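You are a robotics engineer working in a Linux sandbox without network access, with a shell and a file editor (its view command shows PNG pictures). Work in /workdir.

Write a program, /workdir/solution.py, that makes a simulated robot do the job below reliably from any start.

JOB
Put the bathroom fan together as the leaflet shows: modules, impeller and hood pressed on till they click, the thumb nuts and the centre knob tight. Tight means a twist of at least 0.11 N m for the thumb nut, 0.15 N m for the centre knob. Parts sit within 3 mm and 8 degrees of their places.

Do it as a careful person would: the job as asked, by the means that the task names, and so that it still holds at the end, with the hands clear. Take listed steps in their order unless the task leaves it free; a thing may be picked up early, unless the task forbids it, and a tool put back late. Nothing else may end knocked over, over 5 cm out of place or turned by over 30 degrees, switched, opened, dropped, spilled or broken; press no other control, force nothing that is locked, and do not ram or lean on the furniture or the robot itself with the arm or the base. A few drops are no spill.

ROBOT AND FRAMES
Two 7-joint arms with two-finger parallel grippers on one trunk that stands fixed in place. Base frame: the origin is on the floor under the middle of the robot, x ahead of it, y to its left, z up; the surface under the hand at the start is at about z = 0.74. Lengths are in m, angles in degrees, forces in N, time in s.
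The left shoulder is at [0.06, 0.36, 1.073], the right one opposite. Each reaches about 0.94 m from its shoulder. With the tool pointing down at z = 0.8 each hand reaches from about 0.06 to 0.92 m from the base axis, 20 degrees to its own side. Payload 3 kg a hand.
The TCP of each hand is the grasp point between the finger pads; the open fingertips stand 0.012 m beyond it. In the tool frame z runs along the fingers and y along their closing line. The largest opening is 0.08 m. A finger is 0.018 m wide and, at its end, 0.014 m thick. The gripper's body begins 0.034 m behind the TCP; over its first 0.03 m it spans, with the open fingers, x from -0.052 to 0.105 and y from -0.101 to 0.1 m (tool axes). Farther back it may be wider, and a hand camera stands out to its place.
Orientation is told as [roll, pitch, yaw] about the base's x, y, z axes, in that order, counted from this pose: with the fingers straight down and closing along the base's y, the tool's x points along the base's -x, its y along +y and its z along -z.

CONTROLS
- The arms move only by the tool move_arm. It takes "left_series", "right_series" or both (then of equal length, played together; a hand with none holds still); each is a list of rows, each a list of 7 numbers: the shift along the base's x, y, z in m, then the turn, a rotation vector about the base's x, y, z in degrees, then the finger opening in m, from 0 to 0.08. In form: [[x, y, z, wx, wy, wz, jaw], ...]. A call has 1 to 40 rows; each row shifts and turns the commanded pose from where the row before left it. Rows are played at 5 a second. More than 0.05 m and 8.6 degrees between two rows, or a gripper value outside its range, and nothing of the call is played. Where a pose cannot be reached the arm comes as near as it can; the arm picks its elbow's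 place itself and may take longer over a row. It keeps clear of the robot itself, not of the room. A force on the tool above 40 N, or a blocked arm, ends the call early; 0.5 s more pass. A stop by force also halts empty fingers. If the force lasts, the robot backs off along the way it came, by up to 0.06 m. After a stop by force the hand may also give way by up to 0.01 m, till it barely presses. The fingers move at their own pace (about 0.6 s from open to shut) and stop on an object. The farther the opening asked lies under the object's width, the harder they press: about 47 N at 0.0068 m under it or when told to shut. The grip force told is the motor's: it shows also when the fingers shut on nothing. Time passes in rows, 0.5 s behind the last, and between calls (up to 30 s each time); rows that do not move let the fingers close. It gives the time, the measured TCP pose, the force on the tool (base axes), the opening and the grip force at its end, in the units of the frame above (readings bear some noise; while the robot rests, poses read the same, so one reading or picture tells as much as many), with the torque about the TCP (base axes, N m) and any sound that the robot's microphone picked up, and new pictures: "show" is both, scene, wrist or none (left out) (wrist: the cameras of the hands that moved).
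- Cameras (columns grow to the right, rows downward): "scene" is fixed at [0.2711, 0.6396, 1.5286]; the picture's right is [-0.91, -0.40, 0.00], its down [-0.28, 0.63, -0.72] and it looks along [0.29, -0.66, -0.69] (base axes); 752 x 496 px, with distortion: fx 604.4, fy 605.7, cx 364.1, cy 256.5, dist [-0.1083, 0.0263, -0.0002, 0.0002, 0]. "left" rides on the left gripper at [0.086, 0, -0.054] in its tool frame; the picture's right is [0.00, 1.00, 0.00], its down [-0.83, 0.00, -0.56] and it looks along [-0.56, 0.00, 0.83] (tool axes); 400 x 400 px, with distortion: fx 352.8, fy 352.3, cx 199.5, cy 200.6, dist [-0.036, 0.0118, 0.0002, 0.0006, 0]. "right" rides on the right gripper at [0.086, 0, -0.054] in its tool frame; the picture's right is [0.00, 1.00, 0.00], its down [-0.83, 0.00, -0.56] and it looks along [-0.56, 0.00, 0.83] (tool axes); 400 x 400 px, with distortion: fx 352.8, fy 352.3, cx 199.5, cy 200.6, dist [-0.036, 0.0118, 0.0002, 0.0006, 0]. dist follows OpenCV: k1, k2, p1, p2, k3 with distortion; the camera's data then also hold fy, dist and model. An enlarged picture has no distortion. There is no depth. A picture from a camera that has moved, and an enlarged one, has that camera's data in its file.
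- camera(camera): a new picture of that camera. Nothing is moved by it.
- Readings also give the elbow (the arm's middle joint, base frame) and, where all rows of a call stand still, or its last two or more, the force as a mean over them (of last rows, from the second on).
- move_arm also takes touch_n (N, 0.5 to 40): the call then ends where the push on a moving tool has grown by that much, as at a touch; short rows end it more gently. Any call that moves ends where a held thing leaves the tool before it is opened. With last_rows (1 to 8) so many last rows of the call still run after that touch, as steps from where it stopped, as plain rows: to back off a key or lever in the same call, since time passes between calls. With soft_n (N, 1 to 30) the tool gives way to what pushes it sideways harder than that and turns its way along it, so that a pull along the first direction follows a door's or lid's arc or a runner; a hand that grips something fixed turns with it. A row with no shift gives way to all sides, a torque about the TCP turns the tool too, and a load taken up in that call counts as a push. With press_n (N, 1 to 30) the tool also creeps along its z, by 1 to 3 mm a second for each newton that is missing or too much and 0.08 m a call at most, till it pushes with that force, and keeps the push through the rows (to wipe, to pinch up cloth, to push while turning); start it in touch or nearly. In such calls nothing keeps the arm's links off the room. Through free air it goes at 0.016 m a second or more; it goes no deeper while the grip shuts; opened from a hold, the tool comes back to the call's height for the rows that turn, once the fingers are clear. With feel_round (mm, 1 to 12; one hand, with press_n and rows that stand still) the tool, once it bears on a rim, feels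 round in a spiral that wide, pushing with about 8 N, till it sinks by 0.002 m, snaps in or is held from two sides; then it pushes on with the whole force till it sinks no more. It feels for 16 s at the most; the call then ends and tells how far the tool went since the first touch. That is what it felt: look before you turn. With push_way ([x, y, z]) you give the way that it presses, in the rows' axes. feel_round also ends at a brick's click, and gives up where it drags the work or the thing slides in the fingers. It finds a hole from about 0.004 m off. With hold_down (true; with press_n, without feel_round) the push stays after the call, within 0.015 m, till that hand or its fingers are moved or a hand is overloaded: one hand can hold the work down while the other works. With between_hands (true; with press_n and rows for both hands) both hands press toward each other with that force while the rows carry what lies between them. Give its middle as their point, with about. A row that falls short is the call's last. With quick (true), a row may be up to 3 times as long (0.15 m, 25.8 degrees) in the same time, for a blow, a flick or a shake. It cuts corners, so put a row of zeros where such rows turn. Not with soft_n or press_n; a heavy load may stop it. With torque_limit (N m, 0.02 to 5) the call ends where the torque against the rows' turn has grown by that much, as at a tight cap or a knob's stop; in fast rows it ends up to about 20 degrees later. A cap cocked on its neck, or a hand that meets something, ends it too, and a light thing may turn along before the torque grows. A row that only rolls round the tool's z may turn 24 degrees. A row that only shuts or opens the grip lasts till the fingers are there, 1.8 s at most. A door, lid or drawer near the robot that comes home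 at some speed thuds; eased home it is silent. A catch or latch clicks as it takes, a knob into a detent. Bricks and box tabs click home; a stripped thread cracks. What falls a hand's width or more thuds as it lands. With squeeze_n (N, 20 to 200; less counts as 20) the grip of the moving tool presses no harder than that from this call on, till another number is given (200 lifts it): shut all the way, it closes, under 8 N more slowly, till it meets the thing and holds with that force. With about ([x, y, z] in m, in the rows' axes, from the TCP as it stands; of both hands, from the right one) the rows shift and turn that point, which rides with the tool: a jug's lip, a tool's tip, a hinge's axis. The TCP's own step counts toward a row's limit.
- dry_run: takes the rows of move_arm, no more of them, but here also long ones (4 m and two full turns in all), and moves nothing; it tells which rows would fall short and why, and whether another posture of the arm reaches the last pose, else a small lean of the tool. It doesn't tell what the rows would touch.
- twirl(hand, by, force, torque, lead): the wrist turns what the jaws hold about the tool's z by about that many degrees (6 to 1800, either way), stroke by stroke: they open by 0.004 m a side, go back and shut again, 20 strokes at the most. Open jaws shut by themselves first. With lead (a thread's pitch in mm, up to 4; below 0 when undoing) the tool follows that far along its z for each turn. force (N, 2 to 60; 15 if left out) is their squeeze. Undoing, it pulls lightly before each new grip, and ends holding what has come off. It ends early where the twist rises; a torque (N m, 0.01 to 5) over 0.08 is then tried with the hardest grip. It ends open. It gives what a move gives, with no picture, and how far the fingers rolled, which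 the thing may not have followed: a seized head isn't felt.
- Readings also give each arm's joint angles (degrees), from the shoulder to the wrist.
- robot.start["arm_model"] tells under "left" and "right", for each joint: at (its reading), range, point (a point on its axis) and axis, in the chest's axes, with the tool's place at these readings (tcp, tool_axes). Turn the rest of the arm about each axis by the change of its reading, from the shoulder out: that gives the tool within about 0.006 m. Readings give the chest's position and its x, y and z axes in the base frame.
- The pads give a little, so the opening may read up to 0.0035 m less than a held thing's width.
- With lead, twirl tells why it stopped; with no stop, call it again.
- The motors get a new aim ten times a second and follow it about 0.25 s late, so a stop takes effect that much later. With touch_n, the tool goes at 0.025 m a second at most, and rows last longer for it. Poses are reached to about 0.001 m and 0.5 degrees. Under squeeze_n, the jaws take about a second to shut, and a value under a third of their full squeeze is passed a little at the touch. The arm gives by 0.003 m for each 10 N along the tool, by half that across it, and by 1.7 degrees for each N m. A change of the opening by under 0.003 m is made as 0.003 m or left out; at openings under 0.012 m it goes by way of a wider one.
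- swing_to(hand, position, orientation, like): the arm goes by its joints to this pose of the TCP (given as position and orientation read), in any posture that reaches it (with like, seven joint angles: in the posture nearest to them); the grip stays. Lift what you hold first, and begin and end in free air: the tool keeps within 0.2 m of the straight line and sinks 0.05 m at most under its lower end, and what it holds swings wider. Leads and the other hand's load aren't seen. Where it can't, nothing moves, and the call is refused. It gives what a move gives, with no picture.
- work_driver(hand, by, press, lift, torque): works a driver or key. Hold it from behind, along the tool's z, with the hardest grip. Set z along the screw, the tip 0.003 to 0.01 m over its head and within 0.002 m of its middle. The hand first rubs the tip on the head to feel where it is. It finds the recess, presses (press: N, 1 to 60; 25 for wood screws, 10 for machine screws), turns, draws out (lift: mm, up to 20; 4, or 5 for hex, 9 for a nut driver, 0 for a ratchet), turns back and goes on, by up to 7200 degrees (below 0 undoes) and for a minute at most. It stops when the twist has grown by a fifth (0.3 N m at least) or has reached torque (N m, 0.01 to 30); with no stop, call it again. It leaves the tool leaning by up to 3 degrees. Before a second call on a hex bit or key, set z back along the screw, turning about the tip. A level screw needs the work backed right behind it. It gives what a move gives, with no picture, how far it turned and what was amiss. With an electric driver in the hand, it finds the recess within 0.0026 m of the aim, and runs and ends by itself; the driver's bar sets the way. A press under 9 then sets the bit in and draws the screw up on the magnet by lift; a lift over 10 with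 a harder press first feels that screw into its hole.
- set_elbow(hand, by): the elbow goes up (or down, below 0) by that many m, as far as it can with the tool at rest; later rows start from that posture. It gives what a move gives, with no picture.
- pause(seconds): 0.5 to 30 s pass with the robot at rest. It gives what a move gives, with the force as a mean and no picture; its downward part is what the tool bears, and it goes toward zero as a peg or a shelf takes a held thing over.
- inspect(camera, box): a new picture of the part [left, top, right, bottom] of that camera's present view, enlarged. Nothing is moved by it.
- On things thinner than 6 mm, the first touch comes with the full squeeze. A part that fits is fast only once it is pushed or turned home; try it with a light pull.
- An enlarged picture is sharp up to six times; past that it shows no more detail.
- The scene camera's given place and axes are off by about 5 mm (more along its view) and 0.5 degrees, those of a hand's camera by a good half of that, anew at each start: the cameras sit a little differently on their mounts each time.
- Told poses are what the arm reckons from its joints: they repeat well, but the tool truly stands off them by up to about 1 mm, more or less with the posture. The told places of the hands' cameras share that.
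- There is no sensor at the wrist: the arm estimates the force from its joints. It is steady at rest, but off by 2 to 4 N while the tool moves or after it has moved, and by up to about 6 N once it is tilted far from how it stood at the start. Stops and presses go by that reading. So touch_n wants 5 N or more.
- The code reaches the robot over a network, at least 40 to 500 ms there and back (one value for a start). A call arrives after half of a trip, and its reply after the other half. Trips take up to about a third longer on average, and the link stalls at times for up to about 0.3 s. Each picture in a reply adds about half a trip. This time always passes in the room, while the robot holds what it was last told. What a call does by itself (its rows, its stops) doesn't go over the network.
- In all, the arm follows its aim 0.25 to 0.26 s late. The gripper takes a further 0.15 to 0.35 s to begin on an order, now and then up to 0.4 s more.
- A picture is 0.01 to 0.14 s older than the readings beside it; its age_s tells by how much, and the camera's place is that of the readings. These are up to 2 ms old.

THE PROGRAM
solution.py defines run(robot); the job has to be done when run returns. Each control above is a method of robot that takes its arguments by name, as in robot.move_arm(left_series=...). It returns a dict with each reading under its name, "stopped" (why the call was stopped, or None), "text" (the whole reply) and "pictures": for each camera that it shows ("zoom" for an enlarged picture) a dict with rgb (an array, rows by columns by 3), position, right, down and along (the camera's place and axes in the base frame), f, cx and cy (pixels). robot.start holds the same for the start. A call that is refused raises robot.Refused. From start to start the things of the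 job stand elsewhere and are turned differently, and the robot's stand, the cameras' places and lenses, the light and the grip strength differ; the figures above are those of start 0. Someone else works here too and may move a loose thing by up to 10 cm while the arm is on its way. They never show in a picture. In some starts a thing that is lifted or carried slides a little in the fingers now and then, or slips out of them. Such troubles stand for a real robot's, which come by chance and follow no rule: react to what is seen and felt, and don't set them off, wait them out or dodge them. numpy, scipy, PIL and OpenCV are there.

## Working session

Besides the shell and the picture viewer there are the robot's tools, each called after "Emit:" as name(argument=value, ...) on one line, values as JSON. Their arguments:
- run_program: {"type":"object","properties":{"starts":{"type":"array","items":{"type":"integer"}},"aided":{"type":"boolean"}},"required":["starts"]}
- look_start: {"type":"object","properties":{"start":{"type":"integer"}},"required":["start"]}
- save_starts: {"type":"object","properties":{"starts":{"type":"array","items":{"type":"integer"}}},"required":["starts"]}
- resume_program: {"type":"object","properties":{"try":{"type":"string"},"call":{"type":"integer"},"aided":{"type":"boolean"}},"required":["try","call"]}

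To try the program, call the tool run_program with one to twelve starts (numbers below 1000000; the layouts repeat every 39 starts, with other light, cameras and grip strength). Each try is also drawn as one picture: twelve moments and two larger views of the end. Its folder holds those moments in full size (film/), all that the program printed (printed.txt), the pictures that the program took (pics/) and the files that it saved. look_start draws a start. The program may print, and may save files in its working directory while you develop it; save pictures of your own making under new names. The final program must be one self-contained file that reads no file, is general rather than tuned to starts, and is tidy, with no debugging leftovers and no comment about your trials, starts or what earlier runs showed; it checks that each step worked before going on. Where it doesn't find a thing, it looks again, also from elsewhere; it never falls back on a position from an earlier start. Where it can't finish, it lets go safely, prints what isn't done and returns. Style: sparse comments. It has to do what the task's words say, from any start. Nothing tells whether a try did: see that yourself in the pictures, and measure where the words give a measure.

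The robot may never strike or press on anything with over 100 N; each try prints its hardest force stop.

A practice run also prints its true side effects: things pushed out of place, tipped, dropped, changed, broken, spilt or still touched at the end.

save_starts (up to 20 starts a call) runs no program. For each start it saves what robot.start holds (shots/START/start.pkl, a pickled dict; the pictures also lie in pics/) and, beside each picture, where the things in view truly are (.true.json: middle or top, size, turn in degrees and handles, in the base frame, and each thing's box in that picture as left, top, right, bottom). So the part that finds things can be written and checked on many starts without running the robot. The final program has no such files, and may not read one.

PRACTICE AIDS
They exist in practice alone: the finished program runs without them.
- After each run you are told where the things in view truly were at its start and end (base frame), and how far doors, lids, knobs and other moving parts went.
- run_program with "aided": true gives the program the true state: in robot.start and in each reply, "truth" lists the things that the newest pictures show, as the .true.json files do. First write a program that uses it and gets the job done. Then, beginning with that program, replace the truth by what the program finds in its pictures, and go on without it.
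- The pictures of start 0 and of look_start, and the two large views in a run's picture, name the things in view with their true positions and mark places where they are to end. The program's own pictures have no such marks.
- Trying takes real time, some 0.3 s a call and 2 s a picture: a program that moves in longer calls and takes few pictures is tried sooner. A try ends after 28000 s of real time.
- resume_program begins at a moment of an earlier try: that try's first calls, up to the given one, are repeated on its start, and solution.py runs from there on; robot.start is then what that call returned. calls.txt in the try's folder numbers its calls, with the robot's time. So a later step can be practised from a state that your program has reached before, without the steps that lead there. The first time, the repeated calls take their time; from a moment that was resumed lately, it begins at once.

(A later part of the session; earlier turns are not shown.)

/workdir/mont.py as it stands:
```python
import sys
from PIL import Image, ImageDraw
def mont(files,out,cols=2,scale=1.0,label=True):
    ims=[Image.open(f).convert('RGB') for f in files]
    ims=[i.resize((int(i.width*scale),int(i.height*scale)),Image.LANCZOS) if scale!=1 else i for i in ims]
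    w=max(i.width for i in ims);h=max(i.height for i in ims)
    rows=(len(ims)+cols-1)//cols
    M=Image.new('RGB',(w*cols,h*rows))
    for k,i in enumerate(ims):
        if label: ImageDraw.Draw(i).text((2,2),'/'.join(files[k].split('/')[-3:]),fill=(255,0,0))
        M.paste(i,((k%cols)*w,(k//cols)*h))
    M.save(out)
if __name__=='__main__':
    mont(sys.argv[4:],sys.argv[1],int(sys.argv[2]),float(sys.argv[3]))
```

Emit:
run_program(starts=[0,1,2,3,4,6], aided=true)

```text
start 0: the program ran to its end; ended at 1336 s after 469 calls; force stops 0; side effects: wr timer is still touched; picture: runs/030_start0/film.png
truly, at the start (base frame, m): fan back plate middle [0.643, -0.136, 0.758], turned -74.0 degrees; rubber bush middle [0.507, 0.246, 0.745], turned -17.0 degrees; rubber bush middle [0.482, -0.21, 0.745], turned 127.0 degrees; rubber bush middle [0.508, 0.056, 0.745], turned -85.0 degrees; fan motor middle [0.659, 0.05, 0.769], turned -90.0 degrees; capacitor middle [0.457, -0.005, 0.757], turned -139.0 degrees; filter mat middle [0.864, -0.491, 0.748], turned 101.0 degrees; front disc middle [0.486, -0.35, 0.748], turned 80.0 degrees; thumb nut middle [0.501, 0.133, 0.746], turned -161.0 degrees; thumb nut middle [0.742, 0.102, 0.746], turned 144.0 degrees; thumb nut middle [0.525, 0.021, 0.746], turned 91.0 degrees; impeller middle [0.732, 0.26, 0.753], turned -150.0 degrees; timer module middle [0.743, 0.039, 0.751], turned -174.0 degrees; humidity module middle [0.469, -0.158, 0.751], turned -82.0 degrees; fan hood middle [0.675, -0.385, 0.801], turned -91.0 degrees; centre knob middle [0.491, -0.534, 0.749], turned 58.0 degrees
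truly, at the end (base frame, m): fan back plate middle [0.598, -0.131, 0.758], turned -93.0 degrees; rubber bush middle [0.573, -0.082, 0.755], turned -63.0 degrees; rubber bush middle [0.568, -0.177, 0.755], turned 49.0 degrees; rubber bush middle [0.653, -0.134, 0.755], turned -122.0 degrees; fan motor middle [0.612, -0.132, 0.777], turned -93.0 degrees; capacitor middle [0.457, -0.005, 0.757], turned -139.0 degrees; filter mat middle [0.864, -0.491, 0.748], turned 101.0 degrees; front disc middle [0.486, -0.35, 0.748], turned 80.0 degrees; thumb nut middle [0.573, -0.082, 0.769], turned -141.0 degrees; thumb nut middle [0.568, -0.177, 0.769], turned 101.0 degrees; thumb nut middle [0.653, -0.134, 0.769], turned -145.0 degrees; impeller middle [0.732, 0.26, 0.753], turned -150.0 degrees; timer module middle [0.437, 0.45, 1.103], turned -90.0 degrees; humidity module middle [0.652, -0.187, 0.764], turned 86.0 degrees; fan hood middle [0.675, -0.385, 0.801], turned -91.0 degrees; centre knob middle [0.491, -0.534, 0.749], turned 58.0 degrees
the rubber bush is not between the fingers as it should be
the rubber bush is not between the fingers as it should be
the rubber bush is not between the fingers as it should be
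the right hand was stopped: stopped in row 7 (right hand): the held thing left the tool; the commanded pose is now the measured one
the left hand was stopped: stopped in row 4 (left hand): the held thing left the tool; the commanded pose is now the measured one
the left hand was stopped: out of reach
the thumb nut does not sit as it should
the timer module is not between the fingers as it should be
the timer module is not between the fingers as it should be
the timer module is not between the fingers as it should be
the timer module is not between the fingers as it should be
the timer module is not between the fingers as it should be
the timer module is not between the fingers as it should be
giving up
not done: ['timer module', 'capacitor', 'impeller', 'hood', 'filter mat', 'front disc', 'centre knob']

start 1: the program ran to its end; ended at 201 s after 161 calls; force stops 3, the hardest at 40 N; side effects: wr bush2 is still touched; picture: runs/030_start1/film.png
truly, at the start (base frame, m): fan back plate middle [0.608, 0.009, 0.758], turned 72.0 degrees; rubber bush middle [0.571, 0.238, 0.745], turned 106.0 degrees; rubber bush middle [0.695, 0.255, 0.745], turned 137.0 degrees; rubber bush middle [0.625, 0.406, 0.745], turned -114.0 degrees; fan motor middle [0.809, 0.123, 0.769], turned -81.0 degrees; capacitor middle [0.671, 0.354, 0.757], turned 121.0 degrees; filter mat middle [0.739, -0.454, 0.748], turned -48.0 degrees; front disc middle [0.53, -0.227, 0.748], turned -84.0 degrees; thumb nut middle [0.621, 0.303, 0.746], turned -171.0 degrees; thumb nut middle [0.772, 0.307, 0.746], turned 26.0 degrees; thumb nut middle [0.905, 0.323, 0.746], turned -16.0 degrees; impeller middle [0.758, 0.422, 0.753], turned 4.0 degrees; timer module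 middle [0.517, 0.236, 0.751], turned -75.0 degrees; humidity module middle [0.789, 0.254, 0.751], turned 162.0 degrees; fan hood middle [0.759, -0.242, 0.801], turned -88.0 degrees; centre knob middle [0.518, -0.353, 0.749], turned 11.0 degrees
truly, at the end (base frame, m): fan back plate middle [0.608, 0.009, 0.758], turned 72.0 degrees; rubber bush middle [0.571, 0.238, 0.745], turned 106.0 degrees; rubber bush middle [0.556, 0.025, 0.755], turned 139.0 degrees; rubber bush middle [0.43, 0.45, 1.119], turned -74.0 degrees; fan motor middle [0.809, 0.123, 0.769], turned -81.0 degrees; capacitor middle [0.671, 0.354, 0.757], turned 121.0 degrees; filter mat middle [0.739, -0.454, 0.748], turned -48.0 degrees; front disc middle [0.53, -0.227, 0.748], turned -84.0 degrees; thumb nut middle [0.621, 0.303, 0.746], turned -171.0 degrees; thumb nut middle [0.772, 0.307, 0.746], turned 26.0 degrees; thumb nut middle [0.905, 0.323, 0.746], turned -16.0 degrees; impeller middle [0.758, 0.422, 0.753], turned 4.0 degrees; timer module middle [0.517, 0.236, 0.751], turned -75.0 degrees; humidity module middle [0.789, 0.254, 0.751], turned 162.0 degrees; fan hood middle [0.759, -0.242, 0.801], turned -88.0 degrees; centre knob middle [0.518, -0.353, 0.749], turned 11.0 degrees
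the rubber bush is not between the fingers as it should be
the rubber bush is not between the fingers as it should be
the rubber bush is not between the fingers as it should be
the rubber bush is not between the fingers as it should be
the rubber bush has slipped
the rubber bush has slipped
giving up
not done: ['rubber bush', 'rubber bush', 'motor', 'thumb nut', 'thumb nut', 'thumb nut', 'humidity module', 'timer module', 'capacitor', 'impeller', 'hood', 'filter mat', 'front disc', 'centre knob']

start 2: the program ran to its end; ended at 227 s after 141 calls; force stops 0; side effects: wr bush2 is still touched; picture: runs/030_start2/film.png
truly, at the start (base frame, m): fan back plate middle [0.71, -0.1, 0.758], turned -90.0 degrees; rubber bush middle [0.566, 0.199, 0.745], turned -84.0 degrees; rubber bush middle [0.555, -0.066, 0.745], turned 156.0 degrees; rubber bush middle [0.634, 0.243, 0.745], turned -20.0 degrees; fan motor middle [0.75, 0.087, 0.769], turned 119.0 degrees; capacitor middle [0.592, 0.053, 0.757], turned -88.0 degrees; filter mat middle [0.773, -0.566, 0.748], turned -109.0 degrees; front disc middle [0.605, -0.319, 0.748], turned 177.0 degrees; thumb nut middle [0.899, 0.12, 0.746], turned -19.0 degrees; thumb nut middle [0.572, -0.004, 0.746], turned -6.0 degrees; thumb nut middle [0.619, 0.196, 0.746], turned 154.0 degrees; impeller middle [0.757, 0.295, 0.753], turned 36.0 degrees; timer module middle [0.669, 0.402, 0.751], turned -161.0 degrees; humidity module middle [0.603, 0.346, 0.751], turned 75.0 degrees; fan hood middle [0.821, -0.336, 0.801], turned -107.0 degrees; centre knob middle [0.554, -0.485, 0.749], turned -35.0 degrees
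truly, at the end (base frame, m): fan back plate middle [0.641, -0.061, 0.758], turned -90.0 degrees; rubber bush middle [0.566, 0.199, 0.745], turned -84.0 degrees; rubber bush middle [0.639, -0.54, 0.745], turned 123.0 degrees; rubber bush middle [0.428, 0.45, 1.119], turned 26.0 degrees; fan motor middle [0.75, 0.087, 0.769], turned 119.0 degrees; capacitor middle [0.592, 0.053, 0.757], turned -88.0 degrees; filter mat middle [0.773, -0.566, 0.748], turned -109.0 degrees; front disc middle [0.605, -0.319, 0.748], turned 177.0 degrees; thumb nut middle [0.899, 0.12, 0.746], turned -19.0 degrees; thumb nut middle [0.745, -0.438, 0.746], turned -42.0 degrees; thumb nut middle [0.619, 0.196, 0.746], turned 154.0 degrees; impeller middle [0.757, 0.295, 0.753], turned 36.0 degrees; timer module middle [0.669, 0.402, 0.751], turned -161.0 degrees; humidity module middle [0.603, 0.346, 0.751], turned 75.0 degrees; fan hood middle [0.821, -0.336, 0.801], turned -107.0 degrees; centre knob middle [0.554, -0.485, 0.749], turned -35.0 degrees
the rubber bush is not between the fingers as it should be
the rubber bush is not between the fingers as it should be
the rubber bush has slipped
the rubber bush has slipped
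the rubber bush has slipped
the rubber bush has slipped
giving up
not done: ['rubber bush', 'rubber bush', 'rubber bush', 'motor', 'thumb nut', 'thumb nut', 'thumb nut', 'humidity module', 'timer module', 'capacitor', 'impeller', 'hood', 'filter mat', 'front disc', 'centre knob']

start 3: the program ran to its end; ended at 144 s after 104 calls; force stops 0; side effects: wr bush1 is still touched; picture: runs/030_start3/film.png
truly, at the start (base frame, m): fan back plate middle [0.663, 0.043, 0.758], turned -89.0 degrees; rubber bush middle [0.79, 0.141, 0.745], turned 128.0 degrees; rubber bush middle [0.508, 0.376, 0.745], turned 49.0 degrees; rubber bush middle [0.528, 0.103, 0.745], turned -153.0 degrees; fan motor middle [0.716, 0.242, 0.769], turned -28.0 degrees; capacitor middle [0.612, 0.449, 0.757], turned 12.0 degrees; filter mat middle [0.841, -0.36, 0.748], turned 76.0 degrees; front disc middle [0.573, -0.173, 0.748], turned -83.0 degrees; thumb nut middle [0.601, 0.338, 0.746], turned 50.0 degrees; thumb nut middle [0.567, 0.276, 0.746], turned -6.0 degrees; thumb nut middle [0.488, 0.245, 0.746], turned 59.0 degrees; impeller middle [0.787, 0.449, 0.753], turned 145.0 degrees; timer module middle [0.513, 0.182, 0.751], turned 151.0 degrees; humidity module middle [0.496, 0.47, 0.751], turned -147.0 degrees; fan hood middle [0.775, -0.172, 0.801], turned -95.0 degrees; centre knob middle [0.549, -0.31, 0.749], turned -119.0 degrees
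truly, at the end (base frame, m): fan back plate middle [0.644, 0.062, 0.758], turned -89.0 degrees; rubber bush middle [0.79, 0.141, 0.745], turned 128.0 degrees; rubber bush middle [0.427, 0.45, 1.119], turned 103.0 degrees; rubber bush middle [0.528, 0.103, 0.745], turned -153.0 degrees; fan motor middle [0.716, 0.242, 0.769], turned -28.0 degrees; capacitor middle [0.612, 0.449, 0.757], turned 12.0 degrees; filter mat middle [0.841, -0.36, 0.748], turned 76.0 degrees; front disc middle [0.573, -0.173, 0.748], turned -83.0 degrees; thumb nut middle [0.601, 0.338, 0.746], turned 50.0 degrees; thumb nut middle [0.567, 0.276, 0.746], turned -6.0 degrees; thumb nut middle [0.488, 0.245, 0.746], turned 59.0 degrees; impeller middle [0.787, 0.449, 0.753], turned 145.0 degrees; timer module middle [0.513, 0.182, 0.751], turned 151.0 degrees; humidity module middle [0.496, 0.47, 0.751], turned -147.0 degrees; fan hood middle [0.775, -0.172, 0.801], turned -95.0 degrees; centre knob middle [0.549, -0.31, 0.749], turned -119.0 degrees
the rubber bush is not between the fingers as it should be
the rubber bush is not between the fingers as it should be
the rubber bush has slipped
the rubber bush has slipped
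the rubber bush has slipped
the rubber bush has slipped
giving up
not done: ['rubber bush', 'rubber bush', 'rubber bush', 'motor', 'thumb nut', 'thumb nut', 'thumb nut', 'humidity module', 'timer module', 'capacitor', 'impeller', 'hood', 'filter mat', 'front disc', 'centre knob']

start 4: the program ran to its end; ended at 186 s after 103 calls; force stops 0; side effects: wr bush2 is still touched; picture: runs/030_start4/film.png
truly, at the start (base frame, m): fan back plate middle [0.729, 0.073, 0.758], turned -88.0 degrees; rubber bush middle [0.555, 0.153, 0.745], turned 157.0 degrees; rubber bush middle [0.611, 0.232, 0.745], turned 158.0 degrees; rubber bush middle [0.543, 0.399, 0.745], turned -77.0 degrees; fan motor middle [0.84, 0.246, 0.769], turned -95.0 degrees; capacitor middle [0.878, 0.375, 0.757], turned -23.0 degrees; filter mat middle [0.603, -0.421, 0.748], turned -115.0 degrees; front disc middle [0.596, -0.182, 0.748], turned -14.0 degrees; thumb nut middle [0.875, 0.072, 0.746], turned -131.0 degrees; thumb nut middle [0.546, 0.298, 0.746], turned -138.0 degrees; thumb nut middle [0.6, 0.405, 0.746], turned 89.0 degrees; impeller middle [0.759, 0.393, 0.753], turned -97.0 degrees; timer module middle [0.745, 0.209, 0.751], turned -161.0 degrees; humidity module middle [0.611, 0.333, 0.751], turned 123.0 degrees; fan hood middle [0.813, -0.211, 0.801], turned -87.0 degrees; centre knob middle [0.558, 0.015, 0.749], turned 129.0 degrees
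truly, at the end (base frame, m): fan back plate middle [0.689, 0.073, 0.758], turned -88.0 degrees; rubber bush middle [0.555, 0.153, 0.745], turned 157.0 degrees; rubber bush middle [0.611, 0.232, 0.745], turned 158.0 degrees; rubber bush middle [0.43, 0.45, 1.112], turned -35.0 degrees; fan motor middle [0.84, 0.246, 0.769], turned -95.0 degrees; capacitor middle [0.878, 0.375, 0.757], turned -23.0 degrees; filter mat middle [0.603, -0.421, 0.748], turned -115.0 degrees; front disc middle [0.596, -0.182, 0.748], turned -14.0 degrees; thumb nut middle [0.875, 0.072, 0.746], turned -131.0 degrees; thumb nut middle [0.546, 0.298, 0.746], turned -138.0 degrees; thumb nut middle [0.6, 0.405, 0.746], turned 89.0 degrees; impeller middle [0.759, 0.393, 0.753], turned -97.0 degrees; timer module middle [0.745, 0.209, 0.751], turned -161.0 degrees; humidity module middle [0.611, 0.333, 0.751], turned 123.0 degrees; fan hood middle [0.813, -0.211, 0.801], turned -87.0 degrees; centre knob middle [0.558, 0.015, 0.749], turned 129.0 degrees
the rubber bush is not between the fingers as it should be
the rubber bush is not between the fingers as it should be
the rubber bush is not between the fingers as it should be
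the rubber bush is not between the fingers as it should be
the rubber bush is not between the fingers as it should be
the rubber bush is not between the fingers as it should be
giving up
not done: ['rubber bush', 'rubber bush', 'rubber bush', 'motor', 'thumb nut', 'thumb nut', 'thumb nut', 'humidity module', 'timer module', 'capacitor', 'impeller', 'hood', 'filter mat', 'front disc', 'centre knob']

start 6: the program ran to its end; ended at 1516 s after 584 calls; force stops 1, the hardest at 40 N; side effects: none; picture: runs/030_start6/film.png
truly, at the start (base frame, m): fan back plate middle [0.643, 0.025, 0.758], turned -93.0 degrees; rubber bush middle [0.552, 0.172, 0.745], turned 171.0 degrees; rubber bush middle [0.803, 0.214, 0.745], turned -130.0 degrees; rubber bush middle [0.713, 0.2, 0.745], turned -113.0 degrees; fan motor middle [0.538, 0.278, 0.769], turned 96.0 degrees; capacitor middle [0.651, 0.21, 0.757], turned 86.0 degrees; filter mat middle [0.545, -0.361, 0.748], turned 94.0 degrees; front disc middle [0.537, -0.173, 0.748], turned -179.0 degrees; thumb nut middle [0.768, 0.342, 0.746], turned -21.0 degrees; thumb nut middle [0.793, 0.057, 0.746], turned 162.0 degrees; thumb nut middle [0.81, 0.399, 0.746], turned -9.0 degrees; impeller middle [0.57, 0.498, 0.753], turned 153.0 degrees; timer module middle [0.705, 0.277, 0.751], turned -166.0 degrees; humidity module middle [0.761, 0.466, 0.751], turned -84.0 degrees; fan hood middle [0.741, -0.222, 0.801], turned -87.0 degrees; centre knob middle [0.496, -0.048, 0.749], turned 129.0 degrees
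truly, at the end (base frame, m): fan back plate middle [0.637, 0.027, 0.758], turned -100.0 degrees; rubber bush middle [0.618, 0.079, 0.755], turned 152.0 degrees; rubber bush middle [0.601, -0.015, 0.755], turned 172.0 degrees; rubber bush middle [0.691, 0.018, 0.755], turned -110.0 degrees; fan motor middle [0.632, 0.04, 0.777], turned 20.0 degrees; capacitor middle [0.578, 0.039, 0.761], turned 90.0 degrees; filter mat middle [0.638, 0.027, 0.83], turned 113.0 degrees; front disc middle [0.637, 0.028, 0.848], turned -175.0 degrees; thumb nut middle [0.692, 0.018, 0.769], turned -30.0 degrees; thumb nut middle [0.602, -0.014, 0.769], turned 102.0 degrees; thumb nut middle [0.619, 0.079, 0.769], turned -11.0 degrees; timer module middle [0.703, 0.069, 0.763], turned -100.0 degrees; humidity module middle [0.684, -0.035, 0.764], turned 79.0 degrees; fan hood middle [0.637, 0.027, 0.805], turned -100.0 degrees; centre knob middle [0.637, 0.027, 0.865], turned 34.0 degrees
the rubber bush is not between the fingers as it should be
the left hand was stopped: stopped in row 1 (left hand): the held thing left the tool; the commanded pose is now the measured one
the rubber bush does not go on
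the rubber bush is not between the fingers as it should be
the timer module is not between the fingers as it should be
not done: []
```

```bash
cd /workdir; for s in 1 2 3 4; do echo == $s; grep -A400 '======' runs/030_start$s/log.txt | grep -i 'bush\|!!\|> \[' | grep -v 'install ==\|!! install\|identify' | cut -c1-150 | head -22; done
```

```text
== 1
  75.4 #61   take_hold rubber bush l[693.7 255.2  13.5] y-60 t0 cost 15
  83.5 #64    see rubber bush 1.00/58 [694.1 255.1  -0. ] y0 l0 err[-0.9  0.1 -0. ] tilt0
  87.8 #67   take_hold rubber bush 0.70/40 [693.2 255.5   0.3] y0 l2 err[-1.9  0.6  0.3] tilt0
  91.1 #70    see_load rubber bush 0.71/35 [555.5  26.1  67. ] y-3 l1 err[-0.6  0.1  0. ] tilt0
  96.2 #75    see_load rubber bush 0.94/35 [555.5  25.7  69.8] y-2 l2 err[-0.6 -0.2 -0.2] tilt0
  99.4 #77       > ['stops so far: 1, the hardest at 40 N', 'stopped in row 2 (left hand): the force on the tool passed its limit at 40 N (the reading
 101.0 #78      > ['stops so far: 1, the hardest at 40 N']
 101.0 #80    see_load rubber bush 0.97/34 [557.6  28.4  67.1] y-3 l2 err[-0.4 -0.4  0.1] tilt0
 102.3 #81      > ['stops so far: 1, the hardest at 40 N']
 104.2 #82       > ['stops so far: 2, the hardest at 40 N', 'stopped in row 2 (left hand): the force on the tool passed its limit at 40 N (the reading
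 105.8 #83      > ['stops so far: 2, the hardest at 40 N']
 105.8 #85    see_load rubber bush 0.94/35 [556.4  29.6  67.4] y-3 l2 err[-0.6 -0.2 -0.6] tilt0
 107.1 #86      > ['stops so far: 2, the hardest at 40 N']
 109.2 #87       > ['stops so far: 2, the hardest at 40 N']
 110.8 #88      > ['stops so far: 2, the hardest at 40 N']
 110.8 #90    see_load rubber bush 0.94/35 [554.5  29.1  67.1] y-3 l2 err[-0.6 -0.8  0.1] tilt1
 112.1 #91      > ['stops so far: 2, the hardest at 40 N']
 114.3 #92       > ['stops so far: 2, the hardest at 40 N']
 115.9 #93      > ['stops so far: 2, the hardest at 40 N']
 115.9 #95    see_load rubber bush 0.97/34 [552.5  27.4  67. ] y-3 l2 err[-0.6 -0.5  0. ] tilt0
 117.2 #96      > ['stops so far: 2, the hardest at 40 N']
 119.1 #97       > ['stops so far: 3, the hardest at 40 N', 'stopped in row 2 (left hand): the force on the tool passed its limit at 40 N (the reading
== 2
 118.2 #82   take_hold rubber bush r[557.6 -64.9  13.5] y70 t0 cost 29
 125.7 #84    see rubber bush 1.00/58 [556.5 -65.1   0. ] y0 l0 err[1.5 0.9 0. ] tilt0
 131.0 #86      > ['stopped in row 1 (right hand): the held thing left the tool; the commanded pose is now the measured one']
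 131.0 #87   take_hold rubber bush 0.62/26 [556.2 -64.8   0.2] y-0 l1 err[1.2 1.1 0.2] tilt3
 135.7 #89    see_load rubber bush 0.52/27 [ 640.5 -539.3   20.3] y-30 l0 err[1.5 0.7 0.3] tilt3
 141.6 #94    see rubber bush 1.00/58 [ 640.  -539.9    0. ] y-30 l0 err[1.  0.1 0. ] tilt0
 162.9 #104   take_hold rubber bush l[635.5 244.7  14.2] y-50 t5 cost 14
 167.3 #106    see rubber bush 0.98/58 [634.7 243.4   0. ] y0 l0 err[0.7 0.4 0. ] tilt0
 172.5 #109    !! take_hold the rubber bush is not between the fingers as it should be
 172.5 #109   take_hold rubber bush 0.23/31 [635.  243.6   0. ] y0 l0 err[ 1.  -0.4  0. ] tilt1
 175.7 #111   take_hold rubber bush l[634.7 243.4  14.2] y-50 t5 cost 14
 178.6 #113    see rubber bush 0.98/58 [634.8 244.1   0. ] y0 l0 err[0.8 0.1 0. ] tilt0
 184.5 #116    !! take_hold the rubber bush is not between the fingers as it should be
 184.5 #116   take_hold rubber bush 0.25/36 [635.2 244.4   0. ] y0 l0 err[0.2 0.4 0. ] tilt0
 187.6 #118   take_hold rubber bush l[634.8 244.1  14.3] y-50 t5 cost 14
 190.3 #120    see rubber bush 1.00/58 [635.1 244.3   0. ] y0 l0 err[0.1 0.3 0. ] tilt0
 199.9 #123   take_hold rubber bush 0.64/45 [634.3 245.9   1.5] y0 l3 err[-0.9  2.1  1.5] tilt0
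 203.8 #126    see_load rubber bush 0.97/37 [694.9 -59.6  67.9] y16 l2 err[-0.3  0.5  0.9] tilt0
 210.0 #131     !! see_load the rubber bush has slipped
 210.0 #131    see_load rubber bush 0.05/41 [695.3 -60.1  65.2] y15 l0 err[ 2.3 -1.1 -9.8] tilt37
 210.0 #131    !! insert the rubber bush has slipped
 215.5 #134     !! see_load the rubber bush has slipped
== 3
  91.9 #67   take_hold rubber bush l[508.1 375.1  13.5] y-50 t0 cost 13
  96.2 #69    see rubber bush 0.98/63 [508.  375.2   0. ] y0 l0 err[-0.  -0.8  0. ] tilt0
 100.7 #72    !! take_hold the rubber bush is not between the fingers as it should be
 100.7 #72   take_hold rubber bush 0.24/38 [507.7 375.    0. ] y-0 l0 err[0.7 0.  0. ] tilt0
 103.3 #74   take_hold rubber bush l[508.  375.2  13.5] y-50 t0 cost 13
 105.8 #76    see rubber bush 1.00/58 [507.5 374.8   0. ] y0 l0 err[ 0.5 -0.2  0. ] tilt0
 110.5 #79    !! take_hold the rubber bush is not between the fingers as it should be
 110.5 #79   take_hold rubber bush 0.29/35 [507.7 375.    0. ] y-0 l0 err[0.7 0.  0. ] tilt0
 112.9 #81   take_hold rubber bush l[507.5 374.8  13.5] y-50 t0 cost 13
 115.4 #83    see rubber bush 0.95/58 [507.4 375.   -0. ] y0 l0 err[ 0.4  0.  -0. ] tilt0
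 119.9 #86   take_hold rubber bush 0.64/45 [506.1 376.    1.1] y0 l2 err[-1.   1.1  1.1] tilt0
 123.6 #89    see_load rubber bush 0.98/41 [700.2  61.5  66.5] y15 l3 err[ 0.9 -1.3 -0.5] tilt0
 127.0 #91       > ['stopped in row 2 (left hand): the held thing left the tool; the commanded pose is now the measured one']
 128.8 #94     !! see_load the rubber bush has slipped
 128.8 #94    see_load rubber bush 0.11/36 [699.1  62.4  69.1] y16 l1 err[ 5.1 -3.5 -6.9] tilt56
 128.8 #94    !! insert the rubber bush has slipped
 133.8 #97     !! see_load the rubber bush has slipped
 133.8 #97    see_load rubber bush 0.00/38 [690.2 350.9  20.1] y-0 l0 err[ 2.2 -3.1 -8.9] tilt56
 133.8 #97    !! put_down the rubber bush has slipped
 133.8 #97   !! recover the rubber bush has slipped
 136.7 #100     !! see_load the rubber bush has slipped
 136.7 #100    see_load rubber bush 0.00/38 [690.3 349.6  20. ] y-0 l0 err[ 2.3 -3.4 -9. ] tilt56
== 4
 108.9 #62   take_hold rubber bush l[542.4 400.   13.5] y-40 t0 cost 13
 114.3 #64    see rubber bush 0.90/58 [542.2 399.5   0. ] y0 l0 err[-0.8  0.5  0. ] tilt0
 119.8 #67    !! take_hold the rubber bush is not between the fingers as it should be
 119.8 #67   take_hold rubber bush 0.26/38 [541.7 398.9   0. ] y0 l0 err[-0.3 -0.1  0. ] tilt0
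 123.2 #69   take_hold rubber bush l[542.2 399.5  13.5] y-40 t0 cost 13
 126.3 #71    see rubber bush 0.93/58 [541.8 399.    0. ] y0 l0 err[-0.2  0.   0. ] tilt0
 131.8 #74    !! take_hold the rubber bush is not between the fingers as it should be
 131.8 #74   take_hold rubber bush 0.26/38 [541.7 399.    0. ] y0 l0 err[-0.3 -0.   0. ] tilt0
 136.0 #76   take_hold rubber bush l[541.8 399.   13.5] y-40 t0 cost 13
 140.1 #78    see rubber bush 1.00/58 [541.5 398.7  -0. ] y0 l0 err[-0.5 -0.3 -0. ] tilt0
 145.6 #81    !! take_hold the rubber bush is not between the fingers as it should be
 145.6 #81   take_hold rubber bush 0.20/40 [541.1 398.2  -0. ] y0 l0 err[ 0.1  0.2 -0. ] tilt1
 149.0 #83   take_hold rubber bush l[541.5 398.7  13.5] y-40 t0 cost 13
 152.1 #85    see rubber bush 0.93/58 [541.  398.2  -0. ] y0 l0 err[-0.   0.2 -0. ] tilt0
 157.6 #88    !! take_hold the rubber bush is not between the fingers as it should be
 157.6 #88   take_hold rubber bush 0.20/44 [540.9 398.1  -0. ] y0 l0 err[-0.1  0.1 -0. ] tilt0
 161.1 #90   take_hold rubber bush l[541.  398.2  13.5] y-40 t0 cost 13
 164.1 #92    see rubber bush 0.93/58 [541.2 398.   -0. ] y0 l0 err[ 0.2  0.  -0. ] tilt0
 169.7 #95    !! take_hold the rubber bush is not between the fingers as it should be
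 169.7 #95   take_hold rubber bush 0.21/39 [540.4 397.1  -0. ] y0 l0 err[-0.6  0.1 -0. ] tilt0
 173.2 #97   take_hold rubber bush l[541.2 398.   13.5] y-40 t0 cost 13
 176.0 #99    see rubber bush 0.98/58 [540.2 397.2   0. ] y0 l0 err[-0.8  0.2  0. ] tilt0
```

```bash
cd /workdir; python3 mont.py tmp/m.png 6 0.5 $(for s in 1 2 3 4; do ls runs/030_start$s/x_*bush* | grep -v 'identify\|_see_bush\|check' | head -6; done)
```

```text
(no output)
```

View /workdir/tmp/m.png

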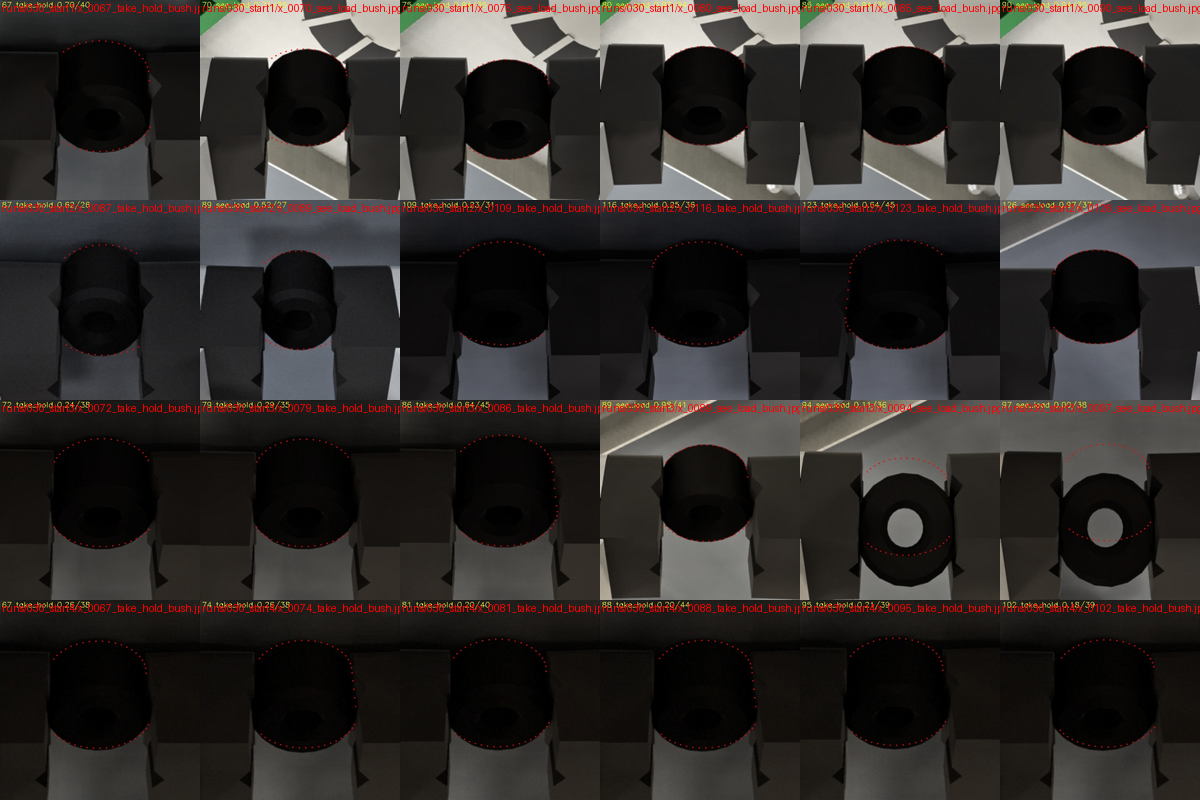

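```bash
cd /workdir; grep -A48 -m1 '======' runs/030_start1/log.txt | grep -v "stops so far: ., the hardest at 40 N'\]" | cut -c1-330; echo; grep -B6 -A3 'held thing left' runs/030_start3/log.txt | cut -c1-170; grep calibrate runs/030_start*/log.txt | cut -c1-160
```

```text
  75.4 #61  install ======== rubber bush
  75.4 #61   take_hold rubber bush l[693.7 255.2  13.5] y-60 t0 cost 15
  83.5 #64    see rubber bush 1.00/58 [694.1 255.1  -0. ] y0 l0 err[-0.9  0.1 -0. ] tilt0
  87.8 #67   take_hold rubber bush 0.70/40 [693.2 255.5   0.3] y0 l2 err[-1.9  0.6  0.3] tilt0
  87.8 #67   take_hold True hold [ 0.1 -1.3 13.8] bias [ 0.2 -0.8 -0.3] 1.7 gap 13.8
  87.8 #67   insert l[556.4  25.9  23.8] y-63 t0
  91.1 #69    see back plate 1.00/303 [607.9   9.1   0.1] y72 l0 err[-0.1  0.1  0.6] tilt0
  91.1 #70    see_load rubber bush 0.71/35 [555.5  26.1  67. ] y-3 l1 err[-0.6  0.1  0. ] tilt0
  91.1 #70    see_load hold [ 0.1 -1.3 13.8] seen [-0.4 -1.2 13.6] lean 0.3 gap 13.8 err[-0.7 -0.3 -0.5] tilt0
  94.5 #72    feel True z 49.5 part 35.7 F[0.5 0.5 0. ] gap 14.1
  96.2 #74    see back plate 0.99/300 [607.9  10.3   0. ] y72 l0 err[-1.1  0.3  0.5] tilt0
  96.2 #75    see_load rubber bush 0.94/35 [555.5  25.7  69.8] y-2 l2 err[-0.6 -0.2 -0.2] tilt0
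  96.2 #75    see_load hold [-0.7 -0.8 11.5] seen [-0.7 -0.8 11.5] lean 0.7 gap 14.3 err[-0.3 -1.1 -0.5] tilt0
  99.4 #77       > ['stops so far: 1, the hardest at 40 N', 'stopped in row 2 (left hand): the force on the tool passed its limit at 40 N (the readings are from after the stop); the commanded']
  99.4 #77    feel True z 48.0 part 36.5 F[-0.1 -0.2  0.3] gap 14.3
 101.0 #79    see back plate 0.99/296 [608.1  10.    0.1] y72 l0 err[-0.9  0.   0.6] tilt0
 101.0 #80    see_load rubber bush 0.97/34 [557.6  28.4  67.1] y-3 l2 err[-0.4 -0.4  0.1] tilt0
 101.0 #80    see_load hold [-0.7 -0.8 11.5] seen [-0.8 -0.7 11.3] lean 0.1 gap 14.3 err[-0.3 -1.3 -0.4] tilt0
 104.2 #82       > ['stops so far: 2, the hardest at 40 N', 'stopped in row 2 (left hand): the force on the tool passed its limit at 40 N (the readings are from after the stop); the commanded']
 104.2 #82    feel True z 47.6 part 36.1 F[1.7 0.7 0.3] gap 14.3
 105.8 #84    see back plate 0.99/295 [608.   10.2   0. ] y72 l0 err[-1.   0.2  0.5] tilt0
 105.8 #85    see_load rubber bush 0.94/35 [556.4  29.6  67.4] y-3 l2 err[-0.6 -0.2 -0.6] tilt0
 105.8 #85    see_load hold [-0.7 -0.8 11.5] seen [-0.7 -0.8 11.5] lean 0.1 gap 14.3 err[-0.4 -1.2 -0.9] tilt0
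 109.2 #87    feel True z 47.8 part 36.3 F[-0.4  1.   2.4] gap 14.3
 110.8 #89    see back plate 0.97/295 [608.2   9.8   0.1] y72 l0 err[-0.8 -0.2  0.6] tilt0
 110.8 #90    see_load rubber bush 0.94/35 [554.5  29.1  67.1] y-3 l2 err[-0.6 -0.8  0.1] tilt1
 110.8 #90    see_load hold [-0.7 -0.8 11.5] seen [-1.  -0.8 11.1] lean 0.3 gap 14.3 err[-0.5 -1.5 -0.5] tilt1
 114.3 #92    feel True z 47.6 part 36.1 F[0.2 0.9 0.1] gap 14.3
 115.9 #94    see back plate 0.98/291 [608.8   9.7   0.1] y72 l0 err[-0.2  0.7  0.6] tilt0
 115.9 #95    see_load rubber bush 0.97/34 [552.5  27.4  67. ] y-3 l2 err[-0.6 -0.5  0. ] tilt0
 115.9 #95    see_load hold [-0.7 -0.8 11.5] seen [-0.5 -0.7 11.3] lean 0.3 gap 14.3 err[-0.4 -1.7 -0.5] tilt0
 119.1 #97       > ['stops so far: 3, the hardest at 40 N', 'stopped in row 2 (left hand): the force on the tool passed its limit at 40 N (the readings are from after the stop); the commanded']
 119.1 #97    feel True z 47.6 part 36.1 F[0.3 0.2 1.8] gap 14.3
 120.8 #99    see back plate 1.00/294 [608.7   9.5   0. ] y72 l0 err[-0.3  0.5  0.5] tilt0
 120.8 #100    see_load rubber bush 0.91/35 [555.5  25.8  67.4] y-3 l2 err[-0.5 -0.1 -0.6] tilt0
 120.8 #100    see_load hold [-0.7 -0.8 11.5] seen [-0.8 -0.9 11.6] lean 0.3 gap 14.3 err[-0.3 -1.  -0.8] tilt0

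 119.9 #86   take_hold rubber bush 0.64/45 [506.1 376.    1.1] y0 l2 err[-1.   1.1  1.1] tilt0
 119.9 #86   take_hold True hold [ 0.2 -0.4 13.2] bias [ 1.  -1.1 -1.2] 2.1 gap 15.2
 119.9 #86   insert l[699.2  62.5  23.2] y-34 t0
 123.6 #88    see back plate 1.00/209 [643.4  62.4   0.1] y-89 l0 err[ 0.4 -0.6  0.6] tilt0
 123.6 #89    see_load rubber bush 0.98/41 [700.2  61.5  66.5] y15 l3 err[ 0.9 -1.3 -0.5] tilt0
 123.6 #89    see_load hold [-2.8 -0.3 14.8] seen [-2.8 -0.3 14.8] lean 1.3 gap 15.2 err[ 2.4 -2.3 -1.5] tilt0
 127.0 #91       > ['stopped in row 2 (left hand): the held thing left the tool; the commanded pose is now the measured one']
 127.0 #91    feel True z 38.1 part 23.2 F[-1.   0.8 -0.3] gap 14.8
 128.8 #93    see back plate 1.00/217 [643.6  62.1   0.1] y-89 l0 err[-0.4  0.1  0.6] tilt0
 128.8 #94     !! see_load the rubber bush has slipped
runs/030_start0/log.txt:  29.0 #17  calibrate right [ 3.2  2.8 -0.2] [-0.07, 0.13, -0.02] [ 642.7 -135.1   -0. ] y-74 l0 err[-0.3  0.9  0.5] tilt0
runs/030_start0/log.txt:  53.1 #26  calibrate left [0.7 0.8 4. ] [-0.36, 0.12, 0.06] [ 643.5 -135.1   -0. ] y-74 l0 err[0.5 0.9 0.5] tilt0
runs/030_start1/log.txt:  19.5 #13  calibrate right [1.1 1.7 3.4] [-0.11, -0.05, -0.07] [607.7  10.1   0. ] y72 l0 err[-0.3  1.1  0.5] tilt0
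runs/030_start1/log.txt:  42.9 #22  calibrate left [-0.8  2.8 -0.5] [-0.24, 0.07, 0.07] [607.7   8.8   0. ] y72 l0 err[-0.3 -0.2  0.5] tilt0
runs/030_start2/log.txt:  28.1 #17  calibrate right [-1.5  1.7 -5.4] [0.09, 0.02, 0.06] [ 712.  -100.1   -0. ] y-90 l0 err[ 2.  -0.1  0.5] tilt0
runs/030_start2/log.txt:  49.5 #26  calibrate left [3.1 0.7 3.7] [-0.09, 0.25, 0.11] [ 710.5 -100.    -0. ] y-90 l0 err[0.5 0.  0.5] tilt0
runs/030_start3/log.txt:  19.7 #13  calibrate right [ 2.  -0.7  3. ] [-0.13, -0.06, -0.1] [662.4  42.6   0. ] y-89 l0 err[-0.6 -0.4  0.5] tilt0
runs/030_start3/log.txt:  43.8 #22  calibrate left [-2.3 -1.4  2.1] [0.05, -0.22, -0.08] [662.4  42.4   0. ] y-89 l0 err[-0.6 -0.6  0.5] tilt0
runs/030_start4/log.txt:  21.6 #13  calibrate right [ 2.   2.4 -4. ] [0.02, 0.2, -0.01] [728.6  72.2  -0. ] y-88 l0 err[-0.4 -0.8  0.5] tilt0
runs/030_start4/log.txt:  45.7 #22  calibrate left [-2.6 -1.  -2. ] [-0.02, 0.1, 0.15] [728.5  72.9  -0. ] y-88 l0 err[-0.5 -0.1  0.5] tilt0
runs/030_start6/log.txt:  18.8 #13  calibrate right [ 3.  -2.1  1.3] [0.13, 0.18, 0.02] [642.8  24.7   0. ] y-94 l0 err[-0.2 -0.3  0.5] tilt0
runs/030_start6/log.txt:  41.9 #22  calibrate left [-0.4  1.1  2.1] [-0.05, 0.02, 0.04] [642.8  24.5   0. ] y-93 l0 err[-0.2 -0.5  0.5] tilt0
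```

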